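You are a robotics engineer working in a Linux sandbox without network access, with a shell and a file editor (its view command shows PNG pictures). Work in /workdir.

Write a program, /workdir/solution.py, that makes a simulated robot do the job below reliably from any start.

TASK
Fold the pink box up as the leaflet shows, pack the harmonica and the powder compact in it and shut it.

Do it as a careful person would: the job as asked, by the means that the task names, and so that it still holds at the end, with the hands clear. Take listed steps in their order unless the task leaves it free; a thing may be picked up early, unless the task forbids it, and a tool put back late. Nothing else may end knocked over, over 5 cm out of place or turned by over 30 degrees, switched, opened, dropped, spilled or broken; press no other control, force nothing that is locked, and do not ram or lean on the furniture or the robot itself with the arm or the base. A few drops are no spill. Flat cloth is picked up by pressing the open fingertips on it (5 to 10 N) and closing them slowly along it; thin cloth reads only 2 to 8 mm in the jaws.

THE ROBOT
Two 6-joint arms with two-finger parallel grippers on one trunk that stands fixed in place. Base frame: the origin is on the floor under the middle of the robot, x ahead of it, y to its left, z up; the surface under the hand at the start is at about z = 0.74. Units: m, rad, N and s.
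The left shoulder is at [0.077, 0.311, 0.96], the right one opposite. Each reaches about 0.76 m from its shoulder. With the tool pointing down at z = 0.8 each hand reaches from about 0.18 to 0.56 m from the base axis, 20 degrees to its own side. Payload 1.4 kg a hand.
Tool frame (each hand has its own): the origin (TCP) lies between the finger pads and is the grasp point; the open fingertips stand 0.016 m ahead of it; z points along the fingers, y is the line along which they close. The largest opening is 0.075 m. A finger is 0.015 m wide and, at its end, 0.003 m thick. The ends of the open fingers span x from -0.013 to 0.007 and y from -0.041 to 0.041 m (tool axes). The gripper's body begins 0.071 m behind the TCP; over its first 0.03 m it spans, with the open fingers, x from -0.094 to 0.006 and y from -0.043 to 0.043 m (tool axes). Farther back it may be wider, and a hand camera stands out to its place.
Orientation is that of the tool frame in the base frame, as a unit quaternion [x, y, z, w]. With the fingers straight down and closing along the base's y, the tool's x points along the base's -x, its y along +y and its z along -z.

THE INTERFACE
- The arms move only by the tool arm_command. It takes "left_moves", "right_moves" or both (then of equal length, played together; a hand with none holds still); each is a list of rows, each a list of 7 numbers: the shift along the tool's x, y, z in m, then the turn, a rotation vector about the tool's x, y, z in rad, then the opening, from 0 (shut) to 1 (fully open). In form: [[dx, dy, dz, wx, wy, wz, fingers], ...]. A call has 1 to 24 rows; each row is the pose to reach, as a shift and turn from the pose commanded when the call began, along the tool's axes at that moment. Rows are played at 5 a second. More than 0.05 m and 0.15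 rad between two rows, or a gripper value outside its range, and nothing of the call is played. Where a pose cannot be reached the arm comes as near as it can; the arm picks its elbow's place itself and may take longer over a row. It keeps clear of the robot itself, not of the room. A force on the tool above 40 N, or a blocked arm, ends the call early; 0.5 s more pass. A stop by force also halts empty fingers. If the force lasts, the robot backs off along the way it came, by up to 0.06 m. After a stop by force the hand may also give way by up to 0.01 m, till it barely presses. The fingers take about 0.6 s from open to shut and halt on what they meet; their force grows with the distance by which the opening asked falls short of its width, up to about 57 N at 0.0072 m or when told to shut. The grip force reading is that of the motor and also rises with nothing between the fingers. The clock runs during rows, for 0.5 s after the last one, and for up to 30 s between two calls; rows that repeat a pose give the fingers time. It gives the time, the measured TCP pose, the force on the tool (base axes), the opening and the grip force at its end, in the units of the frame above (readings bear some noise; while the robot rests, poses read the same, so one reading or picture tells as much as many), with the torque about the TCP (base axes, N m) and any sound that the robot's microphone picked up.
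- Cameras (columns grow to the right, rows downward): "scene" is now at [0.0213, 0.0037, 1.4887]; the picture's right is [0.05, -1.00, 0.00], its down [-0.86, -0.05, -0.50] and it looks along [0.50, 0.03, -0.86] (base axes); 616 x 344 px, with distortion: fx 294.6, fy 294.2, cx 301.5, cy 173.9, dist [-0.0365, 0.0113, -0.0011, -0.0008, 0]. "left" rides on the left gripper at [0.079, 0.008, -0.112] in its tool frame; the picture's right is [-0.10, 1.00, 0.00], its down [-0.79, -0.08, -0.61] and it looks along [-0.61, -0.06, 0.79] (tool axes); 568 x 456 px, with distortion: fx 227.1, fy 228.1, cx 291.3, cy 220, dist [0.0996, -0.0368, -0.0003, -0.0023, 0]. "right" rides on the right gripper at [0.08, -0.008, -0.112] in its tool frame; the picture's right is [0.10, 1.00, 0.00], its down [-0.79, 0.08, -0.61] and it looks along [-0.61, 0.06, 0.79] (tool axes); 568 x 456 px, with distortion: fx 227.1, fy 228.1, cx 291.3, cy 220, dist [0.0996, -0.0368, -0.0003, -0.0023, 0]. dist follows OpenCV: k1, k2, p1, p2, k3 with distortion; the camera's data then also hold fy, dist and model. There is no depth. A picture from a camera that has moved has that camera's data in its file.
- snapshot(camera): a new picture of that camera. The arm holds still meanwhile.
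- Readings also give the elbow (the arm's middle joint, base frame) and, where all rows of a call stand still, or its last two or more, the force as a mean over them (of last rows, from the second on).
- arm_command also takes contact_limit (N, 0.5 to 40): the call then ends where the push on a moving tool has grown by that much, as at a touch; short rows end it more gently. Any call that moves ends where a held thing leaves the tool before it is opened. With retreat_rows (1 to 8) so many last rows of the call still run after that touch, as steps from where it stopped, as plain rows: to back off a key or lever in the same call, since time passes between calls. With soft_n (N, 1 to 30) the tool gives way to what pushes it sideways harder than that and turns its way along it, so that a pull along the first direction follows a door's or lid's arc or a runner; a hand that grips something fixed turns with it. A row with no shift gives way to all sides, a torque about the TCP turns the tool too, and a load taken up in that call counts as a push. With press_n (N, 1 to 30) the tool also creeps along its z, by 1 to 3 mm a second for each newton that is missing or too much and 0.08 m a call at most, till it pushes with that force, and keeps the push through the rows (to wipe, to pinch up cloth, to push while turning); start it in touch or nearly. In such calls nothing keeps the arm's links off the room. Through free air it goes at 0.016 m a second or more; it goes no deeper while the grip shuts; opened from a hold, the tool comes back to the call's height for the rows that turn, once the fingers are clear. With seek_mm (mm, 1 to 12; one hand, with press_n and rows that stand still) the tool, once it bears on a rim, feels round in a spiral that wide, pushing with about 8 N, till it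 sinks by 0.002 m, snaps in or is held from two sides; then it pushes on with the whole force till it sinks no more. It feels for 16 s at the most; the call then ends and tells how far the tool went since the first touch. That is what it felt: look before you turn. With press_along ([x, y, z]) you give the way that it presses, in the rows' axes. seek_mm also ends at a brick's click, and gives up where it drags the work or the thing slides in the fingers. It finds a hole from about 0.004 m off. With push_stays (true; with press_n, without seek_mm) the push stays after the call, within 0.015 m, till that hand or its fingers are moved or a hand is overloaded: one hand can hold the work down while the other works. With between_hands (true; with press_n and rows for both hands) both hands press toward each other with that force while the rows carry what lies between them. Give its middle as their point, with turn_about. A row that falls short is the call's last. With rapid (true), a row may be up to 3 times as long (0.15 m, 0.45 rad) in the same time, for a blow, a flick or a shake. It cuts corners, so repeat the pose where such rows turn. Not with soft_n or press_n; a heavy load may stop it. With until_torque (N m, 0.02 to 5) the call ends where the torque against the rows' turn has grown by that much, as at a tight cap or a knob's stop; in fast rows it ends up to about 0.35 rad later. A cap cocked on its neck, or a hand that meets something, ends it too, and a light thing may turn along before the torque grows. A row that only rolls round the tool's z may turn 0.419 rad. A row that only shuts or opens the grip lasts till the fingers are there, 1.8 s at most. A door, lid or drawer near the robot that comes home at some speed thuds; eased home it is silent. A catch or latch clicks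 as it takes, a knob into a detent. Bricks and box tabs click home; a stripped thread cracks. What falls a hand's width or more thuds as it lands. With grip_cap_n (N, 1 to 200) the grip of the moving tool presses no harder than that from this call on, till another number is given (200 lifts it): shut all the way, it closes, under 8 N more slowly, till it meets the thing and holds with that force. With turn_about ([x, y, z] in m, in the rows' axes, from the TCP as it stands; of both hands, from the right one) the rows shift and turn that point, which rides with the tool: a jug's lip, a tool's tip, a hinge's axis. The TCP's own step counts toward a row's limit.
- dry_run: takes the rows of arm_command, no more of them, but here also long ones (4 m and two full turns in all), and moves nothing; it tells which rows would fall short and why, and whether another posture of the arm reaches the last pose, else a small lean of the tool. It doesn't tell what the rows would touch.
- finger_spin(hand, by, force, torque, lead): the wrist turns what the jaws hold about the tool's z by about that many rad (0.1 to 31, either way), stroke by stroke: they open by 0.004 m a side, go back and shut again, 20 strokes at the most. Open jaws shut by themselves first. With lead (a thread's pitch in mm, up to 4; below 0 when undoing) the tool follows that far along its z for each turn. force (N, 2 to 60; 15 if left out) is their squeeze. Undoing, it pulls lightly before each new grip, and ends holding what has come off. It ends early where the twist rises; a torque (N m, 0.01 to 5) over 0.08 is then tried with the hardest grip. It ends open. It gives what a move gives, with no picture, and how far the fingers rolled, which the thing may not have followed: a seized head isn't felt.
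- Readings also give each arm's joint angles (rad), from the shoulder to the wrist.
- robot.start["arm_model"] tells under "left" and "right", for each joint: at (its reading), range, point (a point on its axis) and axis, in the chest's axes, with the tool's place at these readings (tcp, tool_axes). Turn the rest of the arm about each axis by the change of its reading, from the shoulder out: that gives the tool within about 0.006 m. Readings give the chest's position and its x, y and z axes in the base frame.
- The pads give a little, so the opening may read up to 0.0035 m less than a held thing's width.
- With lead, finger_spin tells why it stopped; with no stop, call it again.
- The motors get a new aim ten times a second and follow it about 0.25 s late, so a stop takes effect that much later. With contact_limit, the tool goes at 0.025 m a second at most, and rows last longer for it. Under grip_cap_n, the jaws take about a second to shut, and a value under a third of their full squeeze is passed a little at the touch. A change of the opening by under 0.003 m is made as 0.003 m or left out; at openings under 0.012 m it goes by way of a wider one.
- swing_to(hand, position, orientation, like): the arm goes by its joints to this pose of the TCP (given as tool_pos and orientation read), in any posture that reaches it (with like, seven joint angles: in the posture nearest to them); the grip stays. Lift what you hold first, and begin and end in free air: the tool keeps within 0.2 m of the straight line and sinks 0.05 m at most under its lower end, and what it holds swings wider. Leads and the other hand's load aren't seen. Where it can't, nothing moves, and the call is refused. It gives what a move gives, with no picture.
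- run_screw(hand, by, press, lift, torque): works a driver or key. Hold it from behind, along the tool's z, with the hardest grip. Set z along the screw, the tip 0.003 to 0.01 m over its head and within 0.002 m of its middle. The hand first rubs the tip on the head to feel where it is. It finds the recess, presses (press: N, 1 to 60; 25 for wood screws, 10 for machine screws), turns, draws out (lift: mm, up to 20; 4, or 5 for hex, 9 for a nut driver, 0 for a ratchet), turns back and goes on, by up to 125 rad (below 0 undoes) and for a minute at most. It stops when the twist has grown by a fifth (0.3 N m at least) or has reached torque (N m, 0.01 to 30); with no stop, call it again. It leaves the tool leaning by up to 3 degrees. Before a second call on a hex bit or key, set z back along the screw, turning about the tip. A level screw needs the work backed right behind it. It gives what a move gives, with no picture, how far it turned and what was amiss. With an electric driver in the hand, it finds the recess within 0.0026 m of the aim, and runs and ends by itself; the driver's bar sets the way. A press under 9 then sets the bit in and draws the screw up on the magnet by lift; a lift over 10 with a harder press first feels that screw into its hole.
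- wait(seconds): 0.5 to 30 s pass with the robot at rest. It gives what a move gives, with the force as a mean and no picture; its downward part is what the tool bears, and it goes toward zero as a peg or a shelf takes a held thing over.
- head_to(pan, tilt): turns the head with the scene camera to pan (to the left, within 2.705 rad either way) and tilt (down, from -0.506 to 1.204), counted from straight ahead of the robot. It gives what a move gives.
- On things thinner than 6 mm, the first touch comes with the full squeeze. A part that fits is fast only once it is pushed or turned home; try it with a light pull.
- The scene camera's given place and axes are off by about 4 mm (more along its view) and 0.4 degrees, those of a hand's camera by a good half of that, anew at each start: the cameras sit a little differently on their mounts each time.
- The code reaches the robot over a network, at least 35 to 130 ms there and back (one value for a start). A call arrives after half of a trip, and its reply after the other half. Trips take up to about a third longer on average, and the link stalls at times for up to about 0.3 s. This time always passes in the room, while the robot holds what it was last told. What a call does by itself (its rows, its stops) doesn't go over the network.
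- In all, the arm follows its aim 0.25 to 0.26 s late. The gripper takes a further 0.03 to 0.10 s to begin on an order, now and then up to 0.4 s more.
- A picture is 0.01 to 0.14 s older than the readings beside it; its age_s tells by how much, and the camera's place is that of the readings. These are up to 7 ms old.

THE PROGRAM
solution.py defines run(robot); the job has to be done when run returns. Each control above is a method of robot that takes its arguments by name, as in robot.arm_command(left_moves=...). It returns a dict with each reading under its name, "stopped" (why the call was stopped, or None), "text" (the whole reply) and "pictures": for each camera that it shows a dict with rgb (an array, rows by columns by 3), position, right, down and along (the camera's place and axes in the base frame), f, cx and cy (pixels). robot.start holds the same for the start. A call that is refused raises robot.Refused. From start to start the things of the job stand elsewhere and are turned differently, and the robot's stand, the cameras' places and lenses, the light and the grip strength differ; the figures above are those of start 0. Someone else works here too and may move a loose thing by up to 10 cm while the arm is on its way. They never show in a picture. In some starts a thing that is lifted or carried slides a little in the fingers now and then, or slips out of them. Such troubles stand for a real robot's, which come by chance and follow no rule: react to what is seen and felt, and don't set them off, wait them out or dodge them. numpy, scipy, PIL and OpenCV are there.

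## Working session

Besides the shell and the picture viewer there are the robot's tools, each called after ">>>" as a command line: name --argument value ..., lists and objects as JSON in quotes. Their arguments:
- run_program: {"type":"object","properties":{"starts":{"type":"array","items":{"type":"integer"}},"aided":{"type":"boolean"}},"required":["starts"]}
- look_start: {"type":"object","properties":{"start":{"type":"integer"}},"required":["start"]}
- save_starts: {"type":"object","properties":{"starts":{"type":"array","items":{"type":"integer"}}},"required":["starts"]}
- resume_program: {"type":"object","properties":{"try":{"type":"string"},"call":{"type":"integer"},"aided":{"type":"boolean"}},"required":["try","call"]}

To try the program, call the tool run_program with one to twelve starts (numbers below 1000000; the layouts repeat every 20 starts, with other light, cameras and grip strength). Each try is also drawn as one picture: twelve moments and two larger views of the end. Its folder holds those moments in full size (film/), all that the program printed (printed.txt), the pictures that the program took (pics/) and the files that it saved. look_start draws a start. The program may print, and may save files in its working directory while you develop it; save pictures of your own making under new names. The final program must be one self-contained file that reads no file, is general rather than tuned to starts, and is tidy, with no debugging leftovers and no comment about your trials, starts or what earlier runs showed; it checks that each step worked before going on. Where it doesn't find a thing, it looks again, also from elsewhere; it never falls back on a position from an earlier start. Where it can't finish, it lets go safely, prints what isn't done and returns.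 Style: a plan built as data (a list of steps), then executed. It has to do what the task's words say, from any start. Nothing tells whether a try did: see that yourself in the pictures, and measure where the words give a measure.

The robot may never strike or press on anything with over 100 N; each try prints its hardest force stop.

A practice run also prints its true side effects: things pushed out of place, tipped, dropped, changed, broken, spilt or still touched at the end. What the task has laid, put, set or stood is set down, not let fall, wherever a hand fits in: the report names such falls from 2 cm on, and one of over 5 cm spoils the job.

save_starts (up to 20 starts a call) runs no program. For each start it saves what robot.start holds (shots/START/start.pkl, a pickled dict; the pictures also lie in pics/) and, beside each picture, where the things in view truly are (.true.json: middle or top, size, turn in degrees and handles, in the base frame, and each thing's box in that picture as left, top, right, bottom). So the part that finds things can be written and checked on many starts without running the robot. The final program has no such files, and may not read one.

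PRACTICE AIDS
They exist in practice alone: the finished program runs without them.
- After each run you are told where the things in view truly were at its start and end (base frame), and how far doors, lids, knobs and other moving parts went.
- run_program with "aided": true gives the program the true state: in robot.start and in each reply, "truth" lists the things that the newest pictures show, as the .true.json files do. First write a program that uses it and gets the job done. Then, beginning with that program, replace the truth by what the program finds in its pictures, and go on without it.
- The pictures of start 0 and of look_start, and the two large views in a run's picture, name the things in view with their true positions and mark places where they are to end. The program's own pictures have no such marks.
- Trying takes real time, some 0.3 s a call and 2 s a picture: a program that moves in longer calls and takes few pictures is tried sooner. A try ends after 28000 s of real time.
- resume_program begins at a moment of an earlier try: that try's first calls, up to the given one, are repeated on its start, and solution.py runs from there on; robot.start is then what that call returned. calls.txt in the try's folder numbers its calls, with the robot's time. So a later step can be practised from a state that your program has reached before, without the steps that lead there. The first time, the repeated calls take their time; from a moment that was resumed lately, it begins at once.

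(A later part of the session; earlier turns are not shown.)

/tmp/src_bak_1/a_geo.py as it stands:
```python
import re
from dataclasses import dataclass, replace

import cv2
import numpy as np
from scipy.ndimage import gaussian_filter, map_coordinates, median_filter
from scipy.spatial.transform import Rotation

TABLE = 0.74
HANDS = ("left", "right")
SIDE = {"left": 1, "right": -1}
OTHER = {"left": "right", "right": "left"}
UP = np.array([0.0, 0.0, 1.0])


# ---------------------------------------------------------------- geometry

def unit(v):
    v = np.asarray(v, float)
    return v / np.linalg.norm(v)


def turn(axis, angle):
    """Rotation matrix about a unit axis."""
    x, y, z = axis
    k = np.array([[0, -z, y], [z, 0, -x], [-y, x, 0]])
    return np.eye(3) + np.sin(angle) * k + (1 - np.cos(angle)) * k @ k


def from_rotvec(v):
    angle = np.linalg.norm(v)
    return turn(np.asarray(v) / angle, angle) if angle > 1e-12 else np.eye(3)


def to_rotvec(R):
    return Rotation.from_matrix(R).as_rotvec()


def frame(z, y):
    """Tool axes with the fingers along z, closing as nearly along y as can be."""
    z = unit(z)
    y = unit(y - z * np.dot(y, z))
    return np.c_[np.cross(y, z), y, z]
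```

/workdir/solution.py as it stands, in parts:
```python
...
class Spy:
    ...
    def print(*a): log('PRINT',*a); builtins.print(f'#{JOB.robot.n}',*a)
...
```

```bash
cd /workdir; cat src/j_things.py
```

```text
# ---------------------------------------------------------------- the things to pack

FINE_CELL = 0.0015


def harmonica_regions(along, across):
    along, off = abs(along), abs(across)
    top, ends = (along < 43) & (off < 10), (along > 50) & (along < 68) & (off < 12)
    around = (along < 68) & (off < 32) & ((along > 50) | (off > 15))
    return 1.0 * top - ends, [around & (across > 0), around & (across < 0)]


def compact_regions(along, across):
    radius = np.hypot(along, across)
    return (radius > 16) & (radius < 24), [(radius > 29) & (radius < 46)]


def mean_over(image, region):
    """The mean of an image over a region, for each place of the region within it. Negative cells count against it."""
    return cv2.matchTemplate(image, (region / (region > 0).sum()).astype(np.float32), cv2.TM_CCORR).clip(0)


@dataclass(frozen=True)
class Thing:
    """A thing to pack: its size (mm), how it looks, the hand that takes it, and its berth and heading in the box.

    `mark` maps its top's colour in a view; `regions` gives where that colour is, and the sides that show the ground."""
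    name: str
    length: float
    width: float
    height: float
    mark: object
    regions: object
    hand: str
    berth: tuple
    heading: np.ndarray

    @property
    def round(self):
        return self.length == self.width

    def seek(self, view, camera, centre, half, least=0.58):
        """Its (x, y, yaw) within a rectangle, or None if nothing scores `least`; camera is the view's true place."""
        points = level_grid(centre, np.add(half, 0.072), FINE_CELL, self.height / 1000)
        marks = view.from_above(self.mark(view), camera, points)
        ground = view.from_above(abs(view.card_or_wood), camera, points) * (1 - marks)
        x, y = np.mgrid[-47:48, -47:48] * FINE_CELL * 1000

        def match(yaw):
            along, across = np.cos(yaw) * x + np.sin(yaw) * y, np.cos(yaw) * y - np.sin(yaw) * x
            top, sides = self.regions(along, across)
            free = np.min([mean_over(ground, side) for side in sides], 0)
            scores = gaussian_filter(np.sqrt(mean_over(marks, top)) * free, 1.0)
            i, j = np.unravel_index(scores.argmax(), scores.shape)
            return scores[i, j], *points[i + 47, j + 47, :2], yaw

        best = match(0.0)
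        for turns in () if self.round else (np.arange(0.15, np.pi, 0.15), np.arange(-0.12, 0.13, 0.03)):
            best = max(best, *map(match, best[3] + turns))
        return np.array(best[1:]) if best[0] > least else None


HARMONICA = Thing("harmonica", 102, 27, 19, View.steel, harmonica_regions, "left", (0, 29), U)
COMPACT = Thing("powder compact", 56, 56, 17, View.enamel, compact_regions, "right", (0, -25), V)
THINGS = (HARMONICA, COMPACT)
# How high over the ground the fingertips hold a thing (mm), and how hard (N).
GRIP_HEIGHT, GRIP_FORCE = 4.5, 24
# The height (mm) that large things on the table are taken to have.
CLUTTER_HEIGHT = 80


def locate(job, thing):
    for view in head_views(job):
        place = thing.seek(view, job.viewpoint(), (0.45, 0.03), (0.27, 0.44))
        if place is not None:
            return place
    raise Trouble(f"the {thing.name} is not to be seen")


def map_cells(points):
    """Row and column, in the map of the table, of points in the base frame."""
    return (points[..., :2] - MAP_POINTS[0, 0, :2]) / MAP_CELL


def clutter_map(job):
    """The cells in which the last picture shows something else than table or card."""
    view = job.sight[1]
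    other = view.from_above(view.card_or_wood == 0, job.viewpoint()) > 0.5
    return cv2.morphologyEx(other.astype(np.uint8), cv2.MORPH_OPEN, np.ones((4, 4)))


def card_edges(job):
    """Points on the edges of the box as it is folded now, in box axes."""
    poses = panel_poses(job.belief.angles()).values()
    R, t = (np.array([pose[i] for pose in poses])[EDGE_PANEL] for i in (0, 1))
    return np.einsum("nij,nj->ni", R, EDGE_POINT) + t


def height_map(job):
    """How high (mm) a hand had better stay over each cell, for the box and the large things in the last picture."""
    large = cv2.morphologyEx(clutter_map(job), cv2.MORPH_OPEN, np.ones((17, 17)))
    heights, edges, (B, centre) = large * float(CLUTTER_HEIGHT), card_edges(job), job.belief.box()
    cells = np.clip(np.round(map_cells(centre + edges @ B.T / 1000)), 0, np.subtract(heights.shape, 1))
    np.maximum.at(heights, tuple(cells.astype(int).T), edges[:, 2])
    return 8 + grey_dilation(heights, structure=-12 * np.maximum(np.hypot(*np.mgrid[-6:7, -6:7]) - 1, 0))


def hand_outline(gap):
    """Points on the underside of the fingers, of the gripper's body and of the camera, in tool axes."""
    fingers = [(x, side * (gap / 2 + FINGER + 0.36 * (TIP - z) * (x > 0)), z) for side in (-1, 1)
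               for z, back in ((0, -20), (-15, -35), (-30, -55), (-36, -75), (-42, -94)) for x in (6, back)]
    body = [(x, y, -55) for x in (6, -44, -94) for y in (-43, 0, 43)]
    return np.array(fingers + body + [(x, y, -100) for x in (62, 100) for y in (-21, 21)])


@dataclass(frozen=True)
class Grasp:
    """A way to hold a thing that lies at (x, y, yaw): the fingers lean by `pitch` to the heading, by `roll` to its left."""
    thing: Thing
    place: np.ndarray
    heading: np.ndarray
    pitch: float
    roll: float = 0

    def axes(self, heading):
        return turn(heading, np.radians(self.roll)) @ frame(leaning(heading, self.pitch), np.cross(UP, heading))

    def pose(self, job, spare=0.0):
        """The jaws about the thing, so many mm wider than it."""
        along = turn(UP, self.place[2])[:, 0]
        axes = self.axes(self.heading if self.thing.round else along * np.sign(along @ self.heading))
        gap = min(self.thing.width + spare, WIDE)
        height = GRIP_HEIGHT + gap / 2 * abs(axes[2, 1])
        return job.on_table(np.r_[self.place[:2], TABLE + height / 1000], axes, gap=gap, point=(-2, 0, TIP))

    def crowding(self, job, heights):
        """How deep (mm) the hand dips into a map of heights, with a little more for its lean."""
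        pose, (B, centre) = self.pose(job, 32), job.belief.box()
        points = pose.at + (hand_outline(pose.gap) - pose.point) @ pose.axes.T
        dips = map_coordinates(heights, map_cells(centre + points @ B.T / 1000).T, order=1) - points[:, 2]
        return max(dips.max(), 0) + 0.05 * self.pitch + 0.2 * abs(self.roll)


def best_grasp(job, thing, place, heights, pitches=(8, 16, 24)):
    """The grasp that the arm reaches and that keeps the hand off what stands around."""
    yaws = np.radians(range(0, 360, 20)) if thing.round else place[2] + np.array([0, np.pi])
    grasps = [Grasp(thing, place, turn(UP, yaw)[:, 0], pitch, roll) for yaw in yaws for pitch in pitches
              for roll in ((0,) if thing.round else range(-21, 22, 7))]
    costs, best, least = [grasp.crowding(job, heights) for grasp in grasps], None, np.inf
    for i in np.argsort(costs):
        if costs[i] < least:
            pose = grasps[i].pose(job)
            cost = costs[i] + 3 * job.hands.strain(thing.hand, pose) + job.hands.strain(thing.hand, pose.shifted(130 * UP)) / 3
            best, least = (grasps[i], cost) if cost < least else (best, least)
    return best


def holds(job, thing):
    return abs(job.hands.gap(thing.hand) - thing.width) < 10


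def check_held(job, thing):
    if not holds(job, thing):
        raise Trouble(f"the {thing.name} is not in the jaws")


def look_closely(job, grasp):
    """Where a hand that hovers over a grasp sees the thing: plainly and anywhere near, or partly hidden and in place."""
    thing = grasp.thing
    view, camera = job.snap(thing.hand), job.viewpoint()
    place = thing.seek(view, camera, grasp.place[:2], (0.11, 0.11))
    return thing.seek(view, camera, grasp.place[:2], (0.025, 0.025), 0.4) if place is None else place


def take(job, thing, place, heights):
    """Looks at a thing from close by, till it is right under the hand, and grips it."""
    hands, hand, grasp = job.hands, thing.hand, best_grasp(job, thing, place, heights)
    for _ in range(4):
        above = hands.raised(hand, grasp.pose(job, 50), 125)
        hands.travel(hand, above)
        hands.move(hand, hands.raised(hand, grasp.pose(job, 50), 65), mm=14, rest=2)
        place = look_closely(job, grasp)
        if place is None:
            raise Trouble(f"the {thing.name} is not where it was")
        if np.linalg.norm(place[:2] - grasp.place[:2]) < 0.02 and abs(np.sin(place[2] - grasp.place[2])) < 0.3:
            break
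        hands.move(hand, above)
        grasp = best_grasp(job, thing, place, heights)
    else:
        raise Trouble(f"the {thing.name} does not stay put")
    grasp = replace(grasp, place=place)
    around, grip = grasp.pose(job, 32), grasp.pose(job).but(gap=0)
    hands.move(hand, around.shifted(24 * UP), mm=14)
    hands.learn_trim(hand)
    hands.move(hand, around, mm=6)
    hands.move(hand, grip.but(gap=thing.width + 4), grip, rest=3, grip_cap_n=GRIP_FORCE)
    check_held(job, thing)
    job.taken = job.unsettled = grasp


def carry(job, pose):
    """Lifts what was taken clear of the box and the clutter, and brings it over a pose."""
    hands, thing = job.hands, job.taken.thing
    here, height = hands.pose(thing.hand, pose.point).but(gap=0), 30 + max(card_edges(job)[:, 2].max(), CLUTTER_HEIGHT)
    hands.move(thing.hand, *[hands.raised(thing.hand, here, share * (height - here.at[2])) for share in (0.2, 1)], mm=14)
    check_held(job, thing)
    hands.travel(thing.hand, hands.raised(thing.hand, pose.but(gap=0), height))
    check_held(job, thing)


def set_down(job, pose):
    """Lowers what was taken till it lies, lets go of it and takes the hand up."""
    hands, thing, pose = job.hands, job.taken.thing, pose.but(gap=0)
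    hand, free = thing.hand, pose.but(gap=thing.width + 14)
    hands.move(hand, pose.shifted(16 * UP), mm=14)
    hands.learn_trim(hand)
    check_held(job, thing)
    hands.move(hand, pose.but(push=-1.5 * UP), mm=4, rest=1)
    hands.move(hand, free.but(gap=thing.width), free, rest=2, grip_cap_n=200)
    job.taken = job.unsettled = None
    hands.move(hand, free.shifted(30 * UP), hands.raised(hand, free, 110), mm=14)


def put_back(job):
    """Lays a thing that is still in the jaws where it was taken."""
    if job.taken and holds(job, job.taken.thing):
        carry(job, job.taken.pose(job))
        set_down(job, job.taken.pose(job))
    job.taken = None


def is_packed(job, thing, place):
    """Whether a thing lies within the box, out of the way of the wings and the flap."""
    B, centre = job.belief.box()
    half = (thing.length - thing.width) / 2 * B.T @ turn(UP, place[2])[:, 0]
    extent = abs(B.T @ (np.r_[place[:2], TABLE] - centre) * 1000 - 2 * V) + abs(half) + thing.width / 2
    return extent[0] < 72 and extent[1] < 64


def pack(job, thing):
    """Lays a thing in its berth. One that has slipped into the box is taken up again and set down."""
    place, slipped, job.unsettled = locate(job, thing), job.unsettled, None
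    if is_packed(job, thing, place) and not slipped:
        return
    job.check("scene")
    take(job, thing, place, height_map(job))
    berth = Pose((*thing.berth, CARD + GRIP_HEIGHT), replace(job.taken, roll=0).axes(thing.heading), 0, (-2, 0, TIP))
    carry(job, berth)
    job.hands.move(thing.hand, berth.shifted(88 * UP))
    job.check(thing.hand)
    set_down(job, berth)
    job.hands.park(thing.hand)
    job.check("scene")
    if not is_packed(job, thing, locate(job, thing)):
        raise Trouble(f"the {thing.name} does not lie in the box")


# ---------------------------------------------------------------- room to work

def clearance(taken):
    """The distance in mm from each cell of a map to the nearest taken one."""
    return cv2.distanceTransform((taken == 0).astype(np.uint8), cv2.DIST_L2, 5) * MAP_CELL * 1000


def middle_of_table(job):
    """The y halfway between whatever stands to the left and to the right of the box."""
    x, y = MAP_POINTS[:, 0, 0], MAP_POINTS[0, :, 1]
    blocked = median_filter(clutter_map(job)[(x > 0.48) & (x < 0.62)].mean(0), 25) > 0.55
    centre = job.belief.mean[1]
    return (y[blocked & (y > centre)].min(initial=0.5) + y[blocked & (y < centre)].max(initial=-0.5)) / 2


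def swept_map(job, goal):
    """The cells that the box covers at a goal, and those that it crosses on its way there."""
    start, covers = job.belief.mean[PART["box"]], []
    for share in np.linspace(0, 1, 9):
        x, y, yaw = start + share * np.r_[goal[:2] - start[:2], way_to(job, goal)[1]]
        covers.append(np.zeros(MAP_POINTS.shape[:2], np.uint8))
        for name, (R, t) in panel_poses(job.belief.angles()).items():
            corners = (np.pad(PANELS[name][3][0], ((0, 0), (0, 1))) @ R.T + t) @ turn(UP, yaw).T / 1000 + (x, y, 0)
            cv2.fillConvexPoly(covers[-1], np.round(map_cells(corners)[:, ::-1]).astype(np.int32), 1)
    return covers[-1] | (np.max(covers, 0) & (clearance(covers[0]) > 6))


def free_spot(job, thing, place, goal):
    """Where to put a thing that is in the way of the box's move to a goal; None if it may stay."""
    def room(distances, spots):
        half = (thing.length - thing.width) / 2000 * np.stack([np.cos(spots[:, 2]), np.sin(spots[:, 2])], 1)
        return np.min([map_coordinates(distances, map_cells(spots[:, :2] + k * half).T, order=1)
                       for k in (-1, 0, 1)], 0) - thing.width / 2

    from_box = clearance(swept_map(job, goal))
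    if room(from_box, place[None])[0] > 18:
        return None
    clutter = clutter_map(job) & (np.linalg.norm(MAP_POINTS[..., :2] - place[:2], axis=2) > thing.length / 2000 + 0.02)
    spots = np.array([(*point[:2], yaw) for point in level_grid(place[:2], (0.16, 0.16), 0.008).reshape(-1, 3)
                      for yaw in np.radians([0, 45, 90, 135])])
    reach = np.linalg.norm(spots[:, :2] - job.belief.arms[thing.hand].points[0][:2], axis=1)
    lack = np.maximum(28 - room(from_box, spots), 0) + 0.6 * np.maximum(45 - room(clearance(clutter), spots), 0)
    cost = lack + 400 * np.maximum(reach - 0.55, 0) + 50 * np.linalg.norm(spots[:, :2] - place[:2], axis=1)
    return spots[np.argmin(cost + 1000 * (spots[:, 0] < 0.45))]


def make_room(job, place, drift):
    """Chooses the box's next work place and sets aside what is in its way.

    The place is (x, y, yaw in degrees), and drifts so much for each m that the table's middle lies to the left."""
    next(head_views(job))
    goal = (place + np.clip(middle_of_table(job), -0.07, 0.14) * np.array(drift)) * (1, 1, np.pi / 180)
    for thing in THINGS:
        for _ in range(3):
            place = locate(job, thing)
            spot = free_spot(job, thing, place, goal)
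            if spot is None:
                break
            heights = height_map(job)
            take(job, thing, place, heights)
            pose = best_grasp(job, thing, spot, heights, [job.taken.pitch]).pose(job)
            carry(job, pose)
            set_down(job, pose)
    job.work_place = goal
```

```bash
cd /workdir; cat src/f_hands.py src/a_geo.py
```

```text
# ---------------------------------------------------------------- moving the hands

WIDE = 75.0
TIP = 16.0
# A hand that is commanded farther ahead of its place than this (m) is taken for blocked.
LONGEST_LEAD = 0.1
# How far a hand may fall short of a pose, in mm; a degree counts as 1.7 mm.
WORST_MISS = 30
# An elbow that is straighter than this (rad) has to swing far and fast for a small move of the hand.
BENT_ELBOW = 0.7
STAND_FRONT, STAND_TOP = 0.17, 0.88


class Trouble(Exception):
    """A step did not work."""


@dataclass(frozen=True)
class Pose:
    """Where a hand is to be, in box axes and mm: its `point` (tool axes) is at `at` and pushes with `push` (N)."""
    at: tuple
    axes: np.ndarray
    gap: float = WIDE
    point: tuple = (0, 0, TIP)
    push: tuple = (0, 0, 0)

    def but(self, **changes):
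        return replace(self, **changes)

    def shifted(self, shift):
        return self.but(at=np.add(self.at, shift), push=(0, 0, 0))

    def toward(self, other, share):
        def mix(a, b):
            return np.multiply(a, 1 - share) + np.multiply(b, share)
        return Pose(mix(self.at, other.at), self.axes @ from_rotvec(share * to_rotvec(self.axes.T @ other.axes)),
                    mix(self.gap, other.gap), mix(self.point, other.point), mix(self.push, other.push))


def read_pose(reading, hand):
    return Rotation.from_quat(reading[hand + "_orientation"]).as_matrix(), np.array(reading[hand + "_tool_pos"])


def relative_row(origin, command):
    (R, place), (axes, at, gap) = origin, command
    return [*map(float, R.T @ (at - place)), *map(float, to_rotvec(R.T @ axes)), gap / WIDE]


def is_slight(report):
    """Whether a call ended for no more than something that slid off the fingers or a row that fell just short."""
    short = re.search(r"short by ([\d.]+) m and ([\d.]+) rad", report)
    return float(short[1]) < 0.005 and float(short[2]) < 0.15 if short else "left the tool" in report


class Hands:
    """Drives the arms, making up for their flaws, their softness and their joints' friction.

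    The robot counts rows from the pose last commanded, which is kept as a hand's `aim`."""

    def __init__(self, robot, belief):
        self.robot, self.belief, self.arms = robot, belief, belief.arms
        self.reading, self.clicks = robot.start, 0
        self.aim = {hand: read_pose(self.reading, hand) for hand in HANDS}
        self.goal, self.load, self.way, self.trim = {}, {}, {}, {}
        self.opening = {hand: min(WIDE, self.gap(hand)) for hand in HANDS}
        self.parking = {hand: arm.solve_afresh(np.diag([-1.0, 1, -1]), np.array([0.3, SIDE[hand] * 0.36, 0.99]))[0]
                        for hand, arm in self.arms.items()}
        for hand in HANDS:
            self.give_up_goal(hand)

    def call(self, control, **arguments):
        """Calls one of the robot's controls and counts the clicks that were heard meanwhile."""
        reply = getattr(self.robot, control)(**arguments)
        self.clicks += "".join(re.findall("heard:.*", reply["text"])).count("click")
        return reply

    def give_up_goal(self, hand):
        self.goal[hand] = self.joints(hand)
        self.load[hand], self.way[hand], self.trim[hand] = np.zeros((3, 6))

    def joints(self, hand):
        return np.array(self.reading[hand + "_joint angles"])[JOINTS]

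    def gap(self, hand):
        return self.reading[hand + "_finger_gap"] * 1000

    def pose(self, hand, point=(0, 0, TIP), q=None):
        """The pose that a hand has, or has at the joint readings q."""
        R, place = self.arms[hand].pose(self.joints(hand) if q is None else q, self.belief.flaw(hand))
        B, centre = self.belief.box()
        return Pose(B.T @ ((place - centre) * 1000 + R @ point), B.T @ R, self.opening[hand], point)

    def solve(self, hand, pose, seed=None):
        """Joint readings for a pose, the joint torques of its push, and the miss in mm."""
        B, centre = self.belief.box()
        R, arm, flaw = B @ pose.axes, self.arms[hand], self.belief.flaw(hand)
        lever = R @ pose.point / 1000
        place = centre + B @ pose.at / 1000 - lever
        q, miss = arm.solve_afresh(R, place, flaw) if seed is None else arm.solve(R, place, seed, flaw)
        force = B @ pose.push
        return q, arm.chain(q)[2].T @ np.r_[force, np.cross(lever, force)], miss * 1000

    def outward(self, hand, pose):
        """The level direction from an arm's foot to a pose."""
        B, centre = self.belief.box()
        return unit((pose.at + B.T @ (centre - self.arms[hand].points[0]) * 1000) * (1, 1, 0))

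    def strain(self, hand, pose):
        """How far (mm) a hand falls short of a pose that lies a little farther out, and how near its joints' ends are."""
        q, _, miss = self.solve(hand, pose.shifted(10 * self.outward(hand, pose)))
        return miss + 20 * max(0.2 - np.minimum(q - self.arms[hand].low, self.arms[hand].high - q).min(), 0)

    def raised(self, hand, pose, mm):
        """A pose so much higher, drawn in toward the arm's foot as far as it takes to keep the elbow bent."""
        poses = [pose.shifted(mm * UP - slope * max(mm - 24, 0) * self.outward(hand, pose)) for slope in (0, 0.15, 0.3, 0.45)]
        return next((higher for higher in poses if self.solve(hand, higher)[0][2] > BENT_ELBOW), poses[-1])

    def command(self, hand):
        """The pose to command so that a hand reaches its goal and pushes with its load; it keeps off the stand."""
        arm, goal = self.arms[hand], self.goal[hand]
        lead = self.load[hand] / STIFFNESS + FRICTION_LAG * self.way[hand] + self.trim[hand]
        lead = lead * LONGEST_LEAD / max(np.linalg.norm(arm.pose(goal + lead)[1] - arm.pose(goal)[1]), LONGEST_LEAD)
        axes, place = arm.pose(np.clip(goal + lead, arm.low + 0.01, arm.high - 0.01))
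        half = self.opening[hand] / 2 + 25
        corners = [(x, side * y, z) for x, y, z in ((0, half, -51), (-90, half, -51), (-8, 43, -70), (98, 0, -122)) for side in (-1, 1)]
        corners = place + np.array(corners) @ axes.T / 1000
        place[0] += STAND_FRONT - corners[corners[:, 2] < STAND_TOP, 0].min(initial=STAND_FRONT)
        return axes, place, self.opening[hand]

    def play(self, paths, **options):
        """Runs, for one hand or both, a path of (joint readings, joint torques, opening in mm)."""
        queue = [{} for _ in max(paths.values(), key=len)]
        for hand, path in paths.items():
            for commands, (q, load, gap) in zip(queue, path + path[-1:] * len(queue)):
                self.way[hand] = np.clip(self.way[hand] + (q - self.goal[hand]) / 0.002, -1, 1)
                self.goal[hand], self.load[hand], self.opening[hand] = q, load, float(np.clip(gap, 0, WIDE))
                commands[hand] = self.command(hand)
        self.send(queue, **options)

    def next_rows(self, queue):
        """Takes as much from a queue of commands as one call holds, cut into rows that are short enough."""
        last, rows = self.aim, []
        while queue and len(rows) < 24:
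            ways = {hand: (to_rotvec(last[hand][0].T @ axes), at - last[hand][1], gap)
                    for hand, (axes, at, gap) in queue[0].items()}
            count = 1 + int(max(max(np.linalg.norm(twist) / 0.143, np.linalg.norm(shift) / 0.047)
                                for twist, shift, _ in ways.values()))
            last = {hand: (last[hand][0] @ from_rotvec(twist / count), last[hand][1] + shift / count, gap)
                    for hand, (twist, shift, gap) in ways.items()}
            rows.append(last)
            if count == 1:
                queue.pop(0)
        return rows

    def send(self, queue, **options):
        """Commands a queue of {hand: (axes, place, opening)}. A stop makes both arms aim at where they are."""
        breaks = 0
        while queue:
            rows, before = self.next_rows(queue), self.reading
            moving = list(rows[0])
            self.reading = self.call("arm_command", **options, **{
                hand + "_moves": [relative_row(self.aim[hand], row[hand]) for row in rows] for hand in moving})
            self.aim.update({hand: rows[-1][hand][:2] for hand in moving})
            report = self.reading["stopped"] or "".join(re.findall("out of reach.*", self.reading["text"]))
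            if not report:
                continue
            halted, breaks = HANDS if self.reading["stopped"] else moving, breaks + 1
            for hand in halted:
                self.aim[hand] = read_pose(before, hand)
                if hand in moving or np.linalg.norm(read_pose(self.reading, hand)[1] - self.aim[hand][1]) > 0.006:
                    self.aim_afresh(hand)
            if breaks > 3 or not is_slight(report):
                for hand in halted:
                    self.give_up_goal(hand)
                raise Trouble(f"the {moving[0]} arm's move ended early: {report}")
            for hand in halted:
                if hand not in moving and self.load[hand].any():
                    self.send([{hand: self.command(hand)}])
            row = re.search(r"row (\d+)", report)
            queue = rows[min(int(row[1]) if row else 0, len(rows) - 1):] + queue

    def aim_afresh(self, hand):
        """Commands outright the pose that a hand has, as a stop leaves its aim unknown."""
        self.aim[hand] = read_pose(self.reading, hand)
        with suppress(self.robot.Refused):
            self.reading = self.call("swing_to", hand=hand, position=self.reading[hand + "_tool_pos"],
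                                     orientation=self.reading[hand + "_orientation"],
                                     like=self.reading[hand + "_joint angles"])

    def reach(self, hand, pose, seed=None):
        q, load, miss = self.solve(hand, pose, seed)
        if miss > WORST_MISS:
            raise Trouble(f"a pose is out of the {hand} arm's reach")
        return q, load

    def path(self, hand, poses, mm, degrees):
        """Straight from pose to pose, by at most so many mm and degrees a row."""
        q, load, path = self.goal[hand], self.load[hand], []
        last = self.pose(hand, poses[0].point, q).but(push=poses[0].push)
        for pose in poses:
            count = 1 + int(max(np.linalg.norm(np.subtract(pose.at, last.at)) / mm, abs(pose.gap - last.gap) / 20,
                                np.degrees(np.linalg.norm(to_rotvec(last.axes.T @ pose.axes))) / degrees,
                                abs(self.solve(hand, pose.but(at=last.at, axes=last.axes), q)[1] - load).max() / 2))
            before, first = load, not path
            for share in np.arange(1, count + 1) / count:
                between = last.toward(pose, share)
                q, load = self.reach(hand, between, q)
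                load = before + (load - before) * share if first else load
                path.append((q, load, between.gap))
            last = pose
        return path

    def move(self, hand, *poses, mm=25, degrees=7, rest=0, **options):
        """Goes through the poses and rests for so many rows."""
        path = self.path(hand, poses, mm, degrees)
        self.play({hand: path + path[-1:] * rest}, **options)

    def move_both(self, poses, mm):
        self.play({hand: self.path(hand, [pose], mm[hand], 7) for hand, pose in poses.items()})

    def swing(self, hand, q, gap):
        """Goes by the joints, through free air."""
        count = 2 + int(abs(q - self.goal[hand]).max() / 0.11)
        self.trim[hand] = self.trim[hand] / 2
        self.play({hand: [(step, np.zeros(6), gap) for step in np.linspace(self.goal[hand], q, count + 1)[1:]]})

    def travel(self, hand, pose):
        self.swing(hand, self.reach(hand, pose)[0], pose.gap)

    def learn_trim(self, hand):
        """After a slow move through free air, lets the next moves make up for what this one missed."""
        self.trim[hand] = self.trim[hand] + 0.5 * np.clip(self.goal[hand] - self.joints(hand), -0.01, 0.01)

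    def park(self, hand):
        if abs(self.parking[hand] - self.goal[hand]).max() > 0.05:
            self.swing(hand, self.parking[hand], self.opening[hand])
import re
from contextlib import suppress
from dataclasses import dataclass, replace
from functools import cached_property

import cv2
import numpy as np
from scipy.ndimage import gaussian_filter, grey_dilation, map_coordinates, median_filter
from scipy.optimize import lsq_linear
from scipy.spatial.transform import Rotation

TABLE = 0.74
HANDS = ("left", "right")
SIDE = {"left": 1, "right": -1}
OTHER = {"left": "right", "right": "left"}
UP = np.array([0.0, 0.0, 1.0])


# ---------------------------------------------------------------- geometry

def unit(v):
    v = np.asarray(v, float)
    return v / np.linalg.norm(v)


def turn(axis, angle):
    """Rotation matrix about a unit axis."""
    x, y, z = axis
    k = np.array([[0, -z, y], [z, 0, -x], [-y, x, 0]])
    return np.eye(3) + np.sin(angle) * k + (1 - np.cos(angle)) * k @ k


def from_rotvec(v):
    angle = np.linalg.norm(v)
    return turn(np.asarray(v) / angle, angle) if angle > 1e-12 else np.eye(3)


def to_rotvec(R):
    return Rotation.from_matrix(R).as_rotvec()


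def frame(z, y):
    """Tool axes with the fingers along z, closing as nearly along y as can be."""
    z = unit(z)
    y = unit(y - z * np.dot(y, z))
    return np.c_[np.cross(y, z), y, z]
```

```bash
cd /workdir; ls v | head -50; ls start0/pics; cat start0/pics/000_scene.json | head -50
```

```text
14.png
17.png
a.png
all0.png
all1.png
ends111.png
leaf.png
000_left.json
000_left.png
000_right.json
000_right.png
000_scene.json
000_scene.png
{"position": [0.0213, 0.0037, 1.4887], "right": [0.0547, -0.9985, 0.0], "down": [-0.8635, -0.0473, -0.5021], "along": [0.5013, 0.0275, -0.8648], "f": 294.6, "cx": 301.5, "cy": 173.9, "fy": 294.2, "dist": [-0.0365, 0.0113, -0.0011, -0.0008, 0], "model": "radial", "age_s": 0.101}
```

View /workdir/start0/pics/000_scene.png

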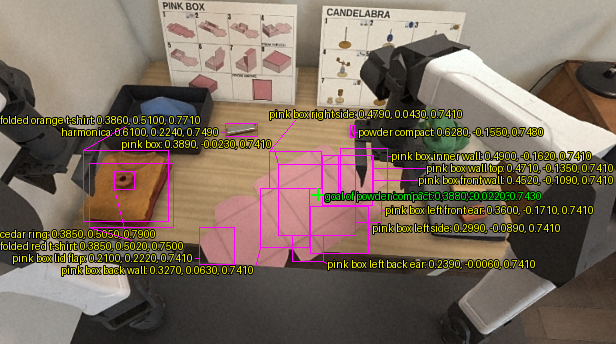

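View /workdir/v/leaf.png

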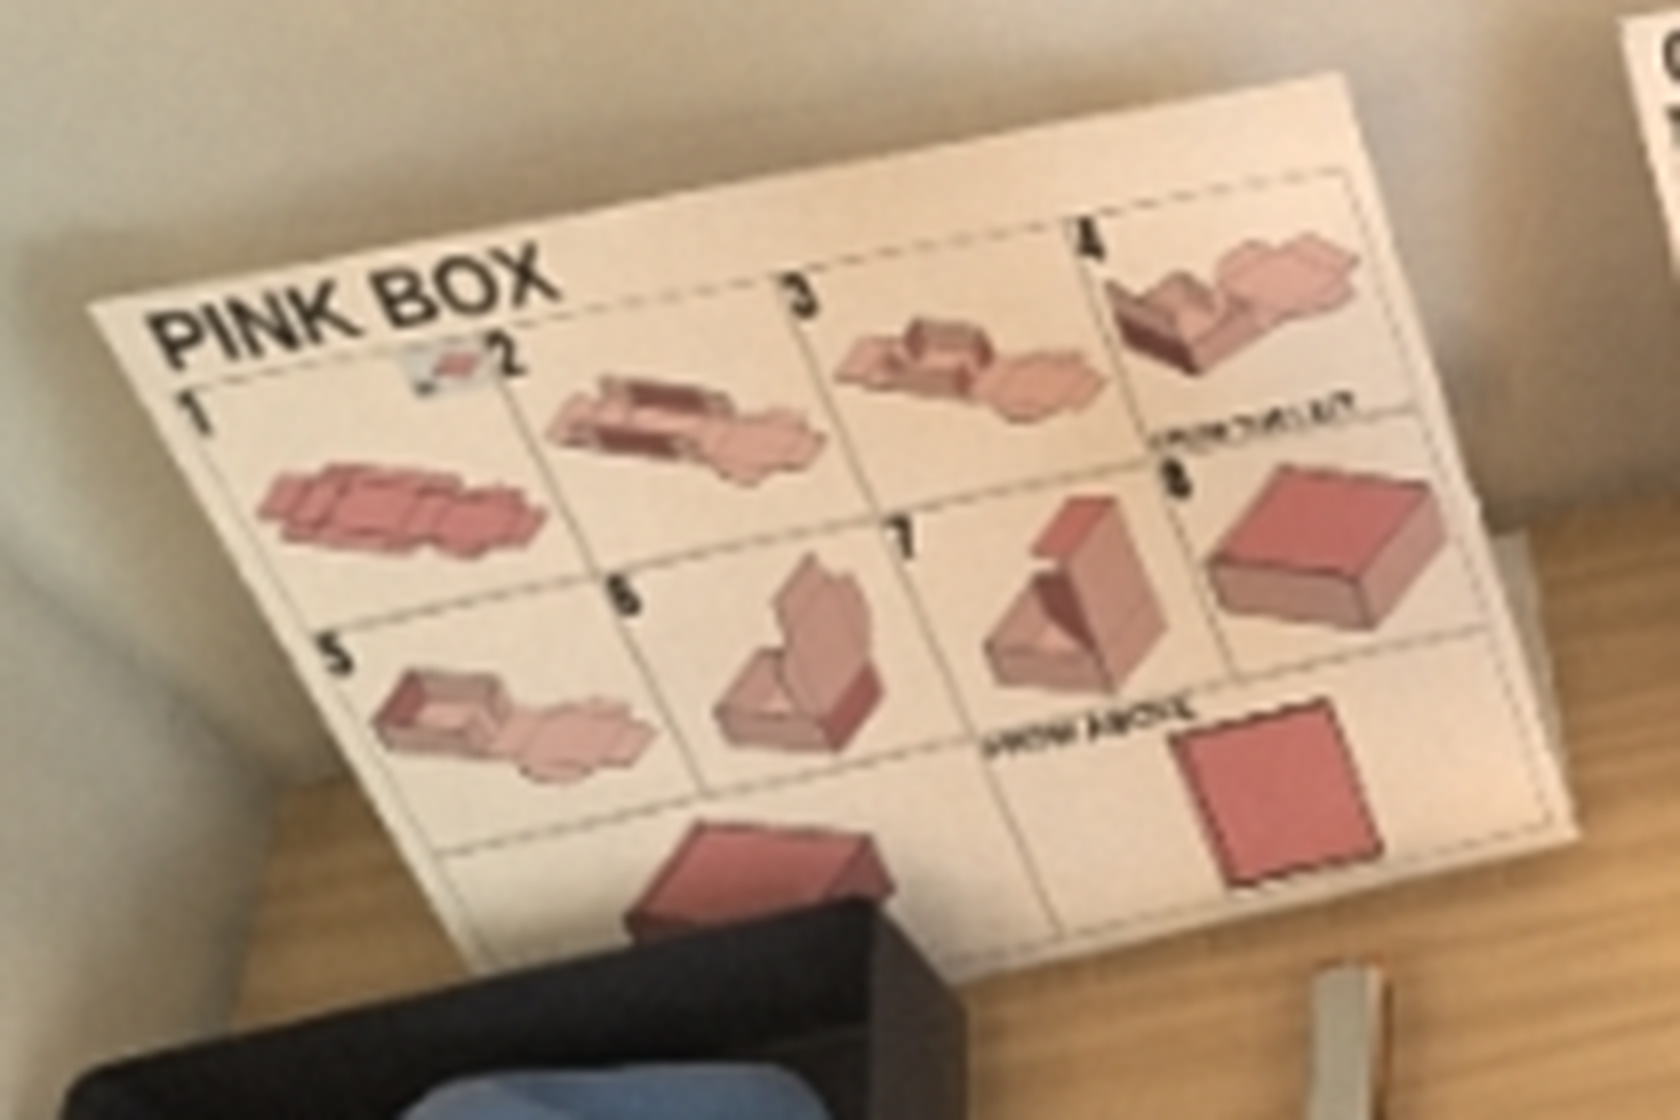

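```bash
cd /workdir; cat src/*.py > solution.py; cp solution.py dev/clean_120.py; python -c "import solution; print(len(solution.PLAN))"; python -m pyflakes solution.py 2>/dev/null; grep -n "open(\|truth\|print(" solution.py
```

```text
24
1799:            print(f"Trouble while trying to {step.goal}: {trouble}")
1808:            print(f"Trouble while letting go: {trouble}")
1816:    print("Not done: " + "; ".join(step.goal for step in steps) if steps else "The box is folded, packed and shut.")
```

>>> run_program --starts '[401,403,404,406,407,409,410,412,413,414,415,418]'

```text
start 401: the program ran to its end; ended at 751 s after 431 calls; force stops 0; side effects: none; picture: runs/120_start401/film.png
truly, at the start (base frame, m): pink box middle [0.393, -0.014, 0.741], turned 14.0 degrees; harmonica middle [0.552, 0.121, 0.749], turned 92.0 degrees; pink box inside top [0.393, -0.012, 0.743], turned 14.0 degrees; powder compact middle [0.6, -0.224, 0.748], turned -90.0 degrees; cedar ring middle [0.335, 0.455, 0.79], turned -81.0 degrees; cedar block middle [0.295, -0.485, 0.779], turned -73.0 degrees; folded orange t-shirt middle [0.336, 0.46, 0.771], turned -89.0 degrees; brush middle [0.37, -0.485, 0.784], turned -88.0 degrees; folded grey shorts middle [0.336, -0.482, 0.763], turned -89.0 degrees; folded red t-shirt middle [0.335, 0.452, 0.75], turned -91.0 degrees; folded black shorts middle [0.323, -0.492, 0.747], turned -91.0 degrees; pink box lid flap middle [0.319, 0.281, 0.741], turned to 0.0 degrees (shut 90.0, open 0.0); pink box lid middle [0.342, 0.187, 0.741], turned to 0.0 degrees (shut 90.0, open 0.0); blue shorts middle [0.571, 0.43, 0.775], its own corners (two of the hem, then the upper outer ends) [[0.522, 0.446, 0.745],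 [0.564, 0.33, 0.745], [0.605, 0.378, 0.745], [0.602, 0.423, 0.745]], the middle of its top edge [0.665, 0.459, 0.749], 26% lying open; tub middle [0.567, 0.43, 0.777], turned -90.0 degrees; pink box left lid wing middle [0.245, 0.166, 0.741], turned to 0.0 degrees (shut 90.0, open 0.0)
truly, at the end (base frame, m): pink box middle [0.372, -0.105, 0.741], turned -5.0 degrees; harmonica middle [0.373, -0.074, 0.752], turned 175.0 degrees; pink box inside top [0.372, -0.103, 0.743], turned -5.0 degrees; powder compact middle [0.369, -0.126, 0.751], turned -3.0 degrees; cedar ring middle [0.335, 0.455, 0.79], turned -81.0 degrees; folded orange t-shirt middle [0.336, 0.46, 0.771], turned -89.0 degrees; cedar block middle [0.295, -0.485, 0.779], turned -73.0 degrees; brush middle [0.37, -0.485, 0.784], turned -88.0 degrees; folded grey shorts middle [0.336, -0.482, 0.763], turned -89.0 degrees; folded red t-shirt middle [0.335, 0.452, 0.75], turned -91.0 degrees; pink box wall top middle [0.366, -0.178, 0.801], turned to 88.5 degrees (shut 90.0, open 0.0); folded black shorts middle [0.323, -0.492, 0.747], turned -91.0 degrees; pink box left front ear middle [0.314, -0.173, 0.771], turned to 89.6 degrees (shut 90.0, open 0.0); pink box front wall middle [0.366, -0.181, 0.771], turned to 89.5 degrees (shut 90.0, open 0.0); pink box inner wall middle [0.366, -0.174, 0.772], turned to 90.8 degrees (shut 90.0, open 0.0); pink box lid flap middle [0.367, -0.17, 0.775], turned to 87.5 degrees (shut 90.0, open 0.0)
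truly, parts that move: pink box lid flap turns from 90 (shut) to 0 (open) degrees: 0 at the start, 0 to 142.7 on the way, 87.5 at the end; pink box lid turns from 90 (shut) to 0 (open) degrees: 0 at the start, -2.6 to 92.4 on the way, 92.4 at the end; pink box left lid wing turns from 90 (shut) to 0 (open) degrees: 0 at the start, 0 to 172 on the way, 91.2 at the end; pink box left front ear turns from 90 (shut) to 0 (open) degrees: -0 at the start, -32.1 to 162.5 on the way, 89.6 at the end; pink box inner wall turns from 90 (shut) to 0 (open) degrees: -0 at the start, -0 to 110.6 on the way, 90.8 at the end; pink box wall top turns from 90 (shut) to 0 (open) degrees: -0 at the start, -0.4 to 96 on the way, 88.5 at the end; pink box right lid wing turns from 90 (shut) to 0 (open) degrees: 0 at the start, 0 to 172 on the way, 98.5 at the end; pink box back wall turns from 90 (shut) to 0 (open) degrees: -0 at the start, -1 to 90.4 on the way, 87.9 at the end
The box is folded, packed and shut.

start 403: the program ran to its end; ended at 702 s after 410 calls; force stops 0; side effects: none; picture: runs/120_start403/film.png
truly, at the start (base frame, m): pink box middle [0.347, -0.032, 0.741], turned -8.0 degrees; harmonica middle [0.588, 0.159, 0.749], turned -125.0 degrees; pink box inside top [0.347, -0.031, 0.743], turned -8.0 degrees; powder compact middle [0.582, -0.267, 0.748], turned -119.0 degrees; cedar block middle [0.295, -0.535, 0.779], turned -73.0 degrees; brush middle [0.37, -0.535, 0.784], turned -88.0 degrees; folded grey shorts middle [0.336, -0.532, 0.763], turned -89.0 degrees; cedar ring middle [0.335, 0.405, 0.79], turned -81.0 degrees; folded black shorts middle [0.323, -0.542, 0.747], turned -91.0 degrees; folded orange t-shirt middle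 [0.336, 0.41, 0.771], turned -89.0 degrees; folded red t-shirt middle [0.335, 0.402, 0.75], turned -91.0 degrees; green t-shirt middle [0.57, -0.501, 0.776], its own corners (two of the hem, then the upper outer ends) [[0.491, -0.505, 0.745], [0.563, -0.497, 0.745], [0.619, -0.599, 0.745], [0.515, -0.424, 0.745]], the middle of its top edge [0.654, -0.524, 0.749], 21% lying open; pink box lid flap middle [0.389, 0.268, 0.741], turned to 0.0 degrees (shut 90.0, open 0.0); white tray middle [0.567, -0.51, 0.765], turned -90.0 degrees; pink box left lid wing middle [0.278, 0.19, 0.741], turned to 0.0 degrees (shut 90.0, open 0.0); blue shorts middle [0.571, 0.38, 0.775], its own corners (two of the hem, then the upper outer ends) [[0.522, 0.396, 0.745], [0.564, 0.28, 0.745], [0.605, 0.329, 0.745], [0.602, 0.373, 0.745]], the middle of its top edge [0.665, 0.409, 0.749], 26% lying open
truly, at the end (base frame, m): pink box middle [0.374, -0.14, 0.741], turned -3.0 degrees; harmonica middle [0.375, -0.111, 0.752], turned 176.0 degrees; pink box inside top [0.375, -0.138, 0.743], turned -3.0 degrees; powder compact middle [0.372, -0.166, 0.751], turned -52.0 degrees; cedar ring middle [0.335, 0.405, 0.79], turned -81.0 degrees; folded orange t-shirt middle [0.336, 0.41, 0.771], turned -89.0 degrees; folded red t-shirt middle [0.335, 0.402, 0.75], turned -91.0 degrees; pink box wall top middle [0.37, -0.213, 0.801], turned to 89.9 degrees (shut 90.0, open 0.0); pink box left front ear middle [0.318, -0.21, 0.771], turned to 89.6 degrees (shut 90.0, open 0.0); pink box front wall middle [0.37, -0.217, 0.771], turned to 89.5 degrees (shut 90.0, open 0.0); cedar block middle [0.295, -0.535, 0.779], turned -73.0 degrees; pink box lid flap middle [0.371, -0.205, 0.775], turned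 to 87.4 degrees (shut 90.0, open 0.0); pink box inner wall middle [0.37, -0.209, 0.771], turned to 89.4 degrees (shut 90.0, open 0.0); brush middle [0.37, -0.535, 0.784], turned -88.0 degrees; folded grey shorts middle [0.336, -0.532, 0.763], turned -89.0 degrees; folded black shorts middle [0.323, -0.542, 0.747], turned -91.0 degrees
truly, parts that move: pink box lid flap turns from 90 (shut) to 0 (open) degrees: 0 at the start, 0 to 142.8 on the way, 87.4 at the end; pink box left lid wing turns from 90 (shut) to 0 (open) degrees: 0 at the start, 0 to 172 on the way, 90.8 at the end; pink box inner wall turns from 90 (shut) to 0 (open) degrees: -0 at the start, -0 to 101.8 on the way, 89.4 at the end; pink box wall top turns from 90 (shut) to 0 (open) degrees: -0 at the start, -0.5 to 94.9 on the way, 89.9 at the end; pink box front wall turns from 90 (shut) to 0 (open) degrees: -0 at the start, -1.3 to 90.8 on the way, 89.5 at the end; pink box lid turns from 90 (shut) to 0 (open) degrees: 0 at the start, -5.2 to 93.2 on the way, 92.5 at the end; pink box back wall turns from 90 (shut) to 0 (open) degrees: -0 at the start, -1.3 to 90.5 on the way, 87.9 at the end; pink box left back ear turns from 90 (shut) to 0 (open) degrees: 0 at the start, -33.3 to 172.1 on the way, 90.1 at the end
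The box is folded, packed and shut.

start 404: the program ran to its end; ended at 787 s after 458 calls; force stops 0; side effects: none; picture: runs/120_start404/film.png
truly, at the start (base frame, m): pink box middle [0.399, 0.114, 0.741], turned 19.0 degrees; harmonica middle [0.577, 0.249, 0.749], turned 132.0 degrees; pink box inside top [0.398, 0.116, 0.743], turned 19.0 degrees; powder compact middle [0.606, -0.133, 0.748], turned -73.0 degrees; cedar block middle [0.295, -0.385, 0.779], turned -73.0 degrees; brush middle [0.37, -0.385, 0.784], turned -88.0 degrees; folded grey shorts middle [0.336, -0.382, 0.763], turned -89.0 degrees; folded black shorts middle [0.323, -0.392, 0.747], turned -91.0 degrees; pink box back wall middle [0.364, 0.214, 0.741], turned to -0.0 degrees (shut 90.0, open 0.0); pink box lid middle [0.331, 0.31, 0.741], turned to 0.0 degrees (shut 90.0, open 0.0); pink box left lid wing middle [0.236, 0.28, 0.741], turned to 0.0 degrees (shut 90.0, open 0.0); pink box left back ear middle [0.26, 0.174, 0.741], turned to 0.0 degrees (shut 90.0, open 0.0); pink box right lid wing middle [0.423, 0.346, 0.741], turned to 0.0 degrees (shut 90.0, open 0.0); pink box lid flap middle [0.299, 0.401, 0.741], turned to 0.0 degrees (shut 90.0, open 0.0); pink box right back ear middle [0.47, 0.247, 0.741], turned to 0.0 degrees (shut 90.0, open 0.0); pink box left side middle [0.294, 0.077, 0.741], turned to -0.0 degrees (shut 90.0, open 0.0)
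truly, at the end (base frame, m): pink box middle [0.372, -0.019, 0.741], turned -4.0 degrees; harmonica middle [0.369, 0.01, 0.752], turned 177.0 degrees; pink box inside top [0.372, -0.017, 0.743], turned -4.0 degrees; powder compact middle [0.369, -0.045, 0.751], turned 14.0 degrees; cedar block middle [0.295, -0.385, 0.779], turned -73.0 degrees; brush middle [0.37, -0.385, 0.784], turned -88.0 degrees; folded grey shorts middle [0.336, -0.382, 0.763], turned -89.0 degrees; folded black shorts middle [0.323, -0.392, 0.747], turned -91.0 degrees; cedar ring middle [0.335, 0.555, 0.79], turned -81.0 degrees; folded orange t-shirt middle [0.336, 0.56, 0.771], turned -89.0 degrees; folded red t-shirt middle [0.335, 0.552, 0.75], turned -91.0 degrees; pink box wall top middle [0.367, -0.092, 0.8], turned to 90.6 degrees (shut 90.0, open 0.0); green t-shirt middle [0.569, -0.34, 0.776], its own corners (two of the hem, then the upper outer ends) [[0.49, -0.341, 0.745], [0.562, -0.336, 0.745], [0.614, -0.441, 0.745], [0.518, -0.261, 0.745]], the middle of its top edge [0.652, -0.367, 0.749], 20% lying open; pink box left front ear middle [0.315, -0.088, 0.771], turned to 89.6 degrees (shut 90.0, open 0.0); pink box front wall middle [0.366, -0.095, 0.771], turned to 89.5 degrees (shut 90.0, open 0.0); pink box inner wall middle [0.367, -0.088, 0.771], turned to 88.7 degrees (shut 90.0, open 0.0)
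truly, parts that move: pink box back wall turns from 90 (shut) to 0 (open) degrees: -0 at the start, -1.6 to 90.4 on the way, 87.9 at the end; pink box lid turns from 90 (shut) to 0 (open) degrees: 0 at the start, -6.1 to 93.8 on the way, 92.6 at the end; pink box left lid wing turns from 90 (shut) to 0 (open) degrees: 0 at the start, 0 to 172 on the way, 91.8 at the end; pink box left back ear turns from 90 (shut) to 0 (open) degrees: 0 at the start, -36.6 to 172.1 on the way, 90.5 at the end; pink box right lid wing turns from 90 (shut) to 0 (open) degrees: 0 at the start, 0 to 172 on the way, 97.8 at the end; pink box lid flap turns from 90 (shut) to 0 (open) degrees: 0 at the start, 0 to 138.1 on the way, 87.2 at the end; pink box right back ear turns from 90 (shut) to 0 (open) degrees: 0 at the start, -31.5 to 172 on the way, 89.5 at the end; pink box left side turns from 90 (shut) to 0 (open) degrees: -0 at the start, -0 to 151.6 on the way, 89.6 at the end
Trouble while trying to roll the inner wall in: the right arm's move ended early: stopped in row 1 (right hand): the held thing left the tool; the commanded pose is now the measured one
The box is folded, packed and shut.

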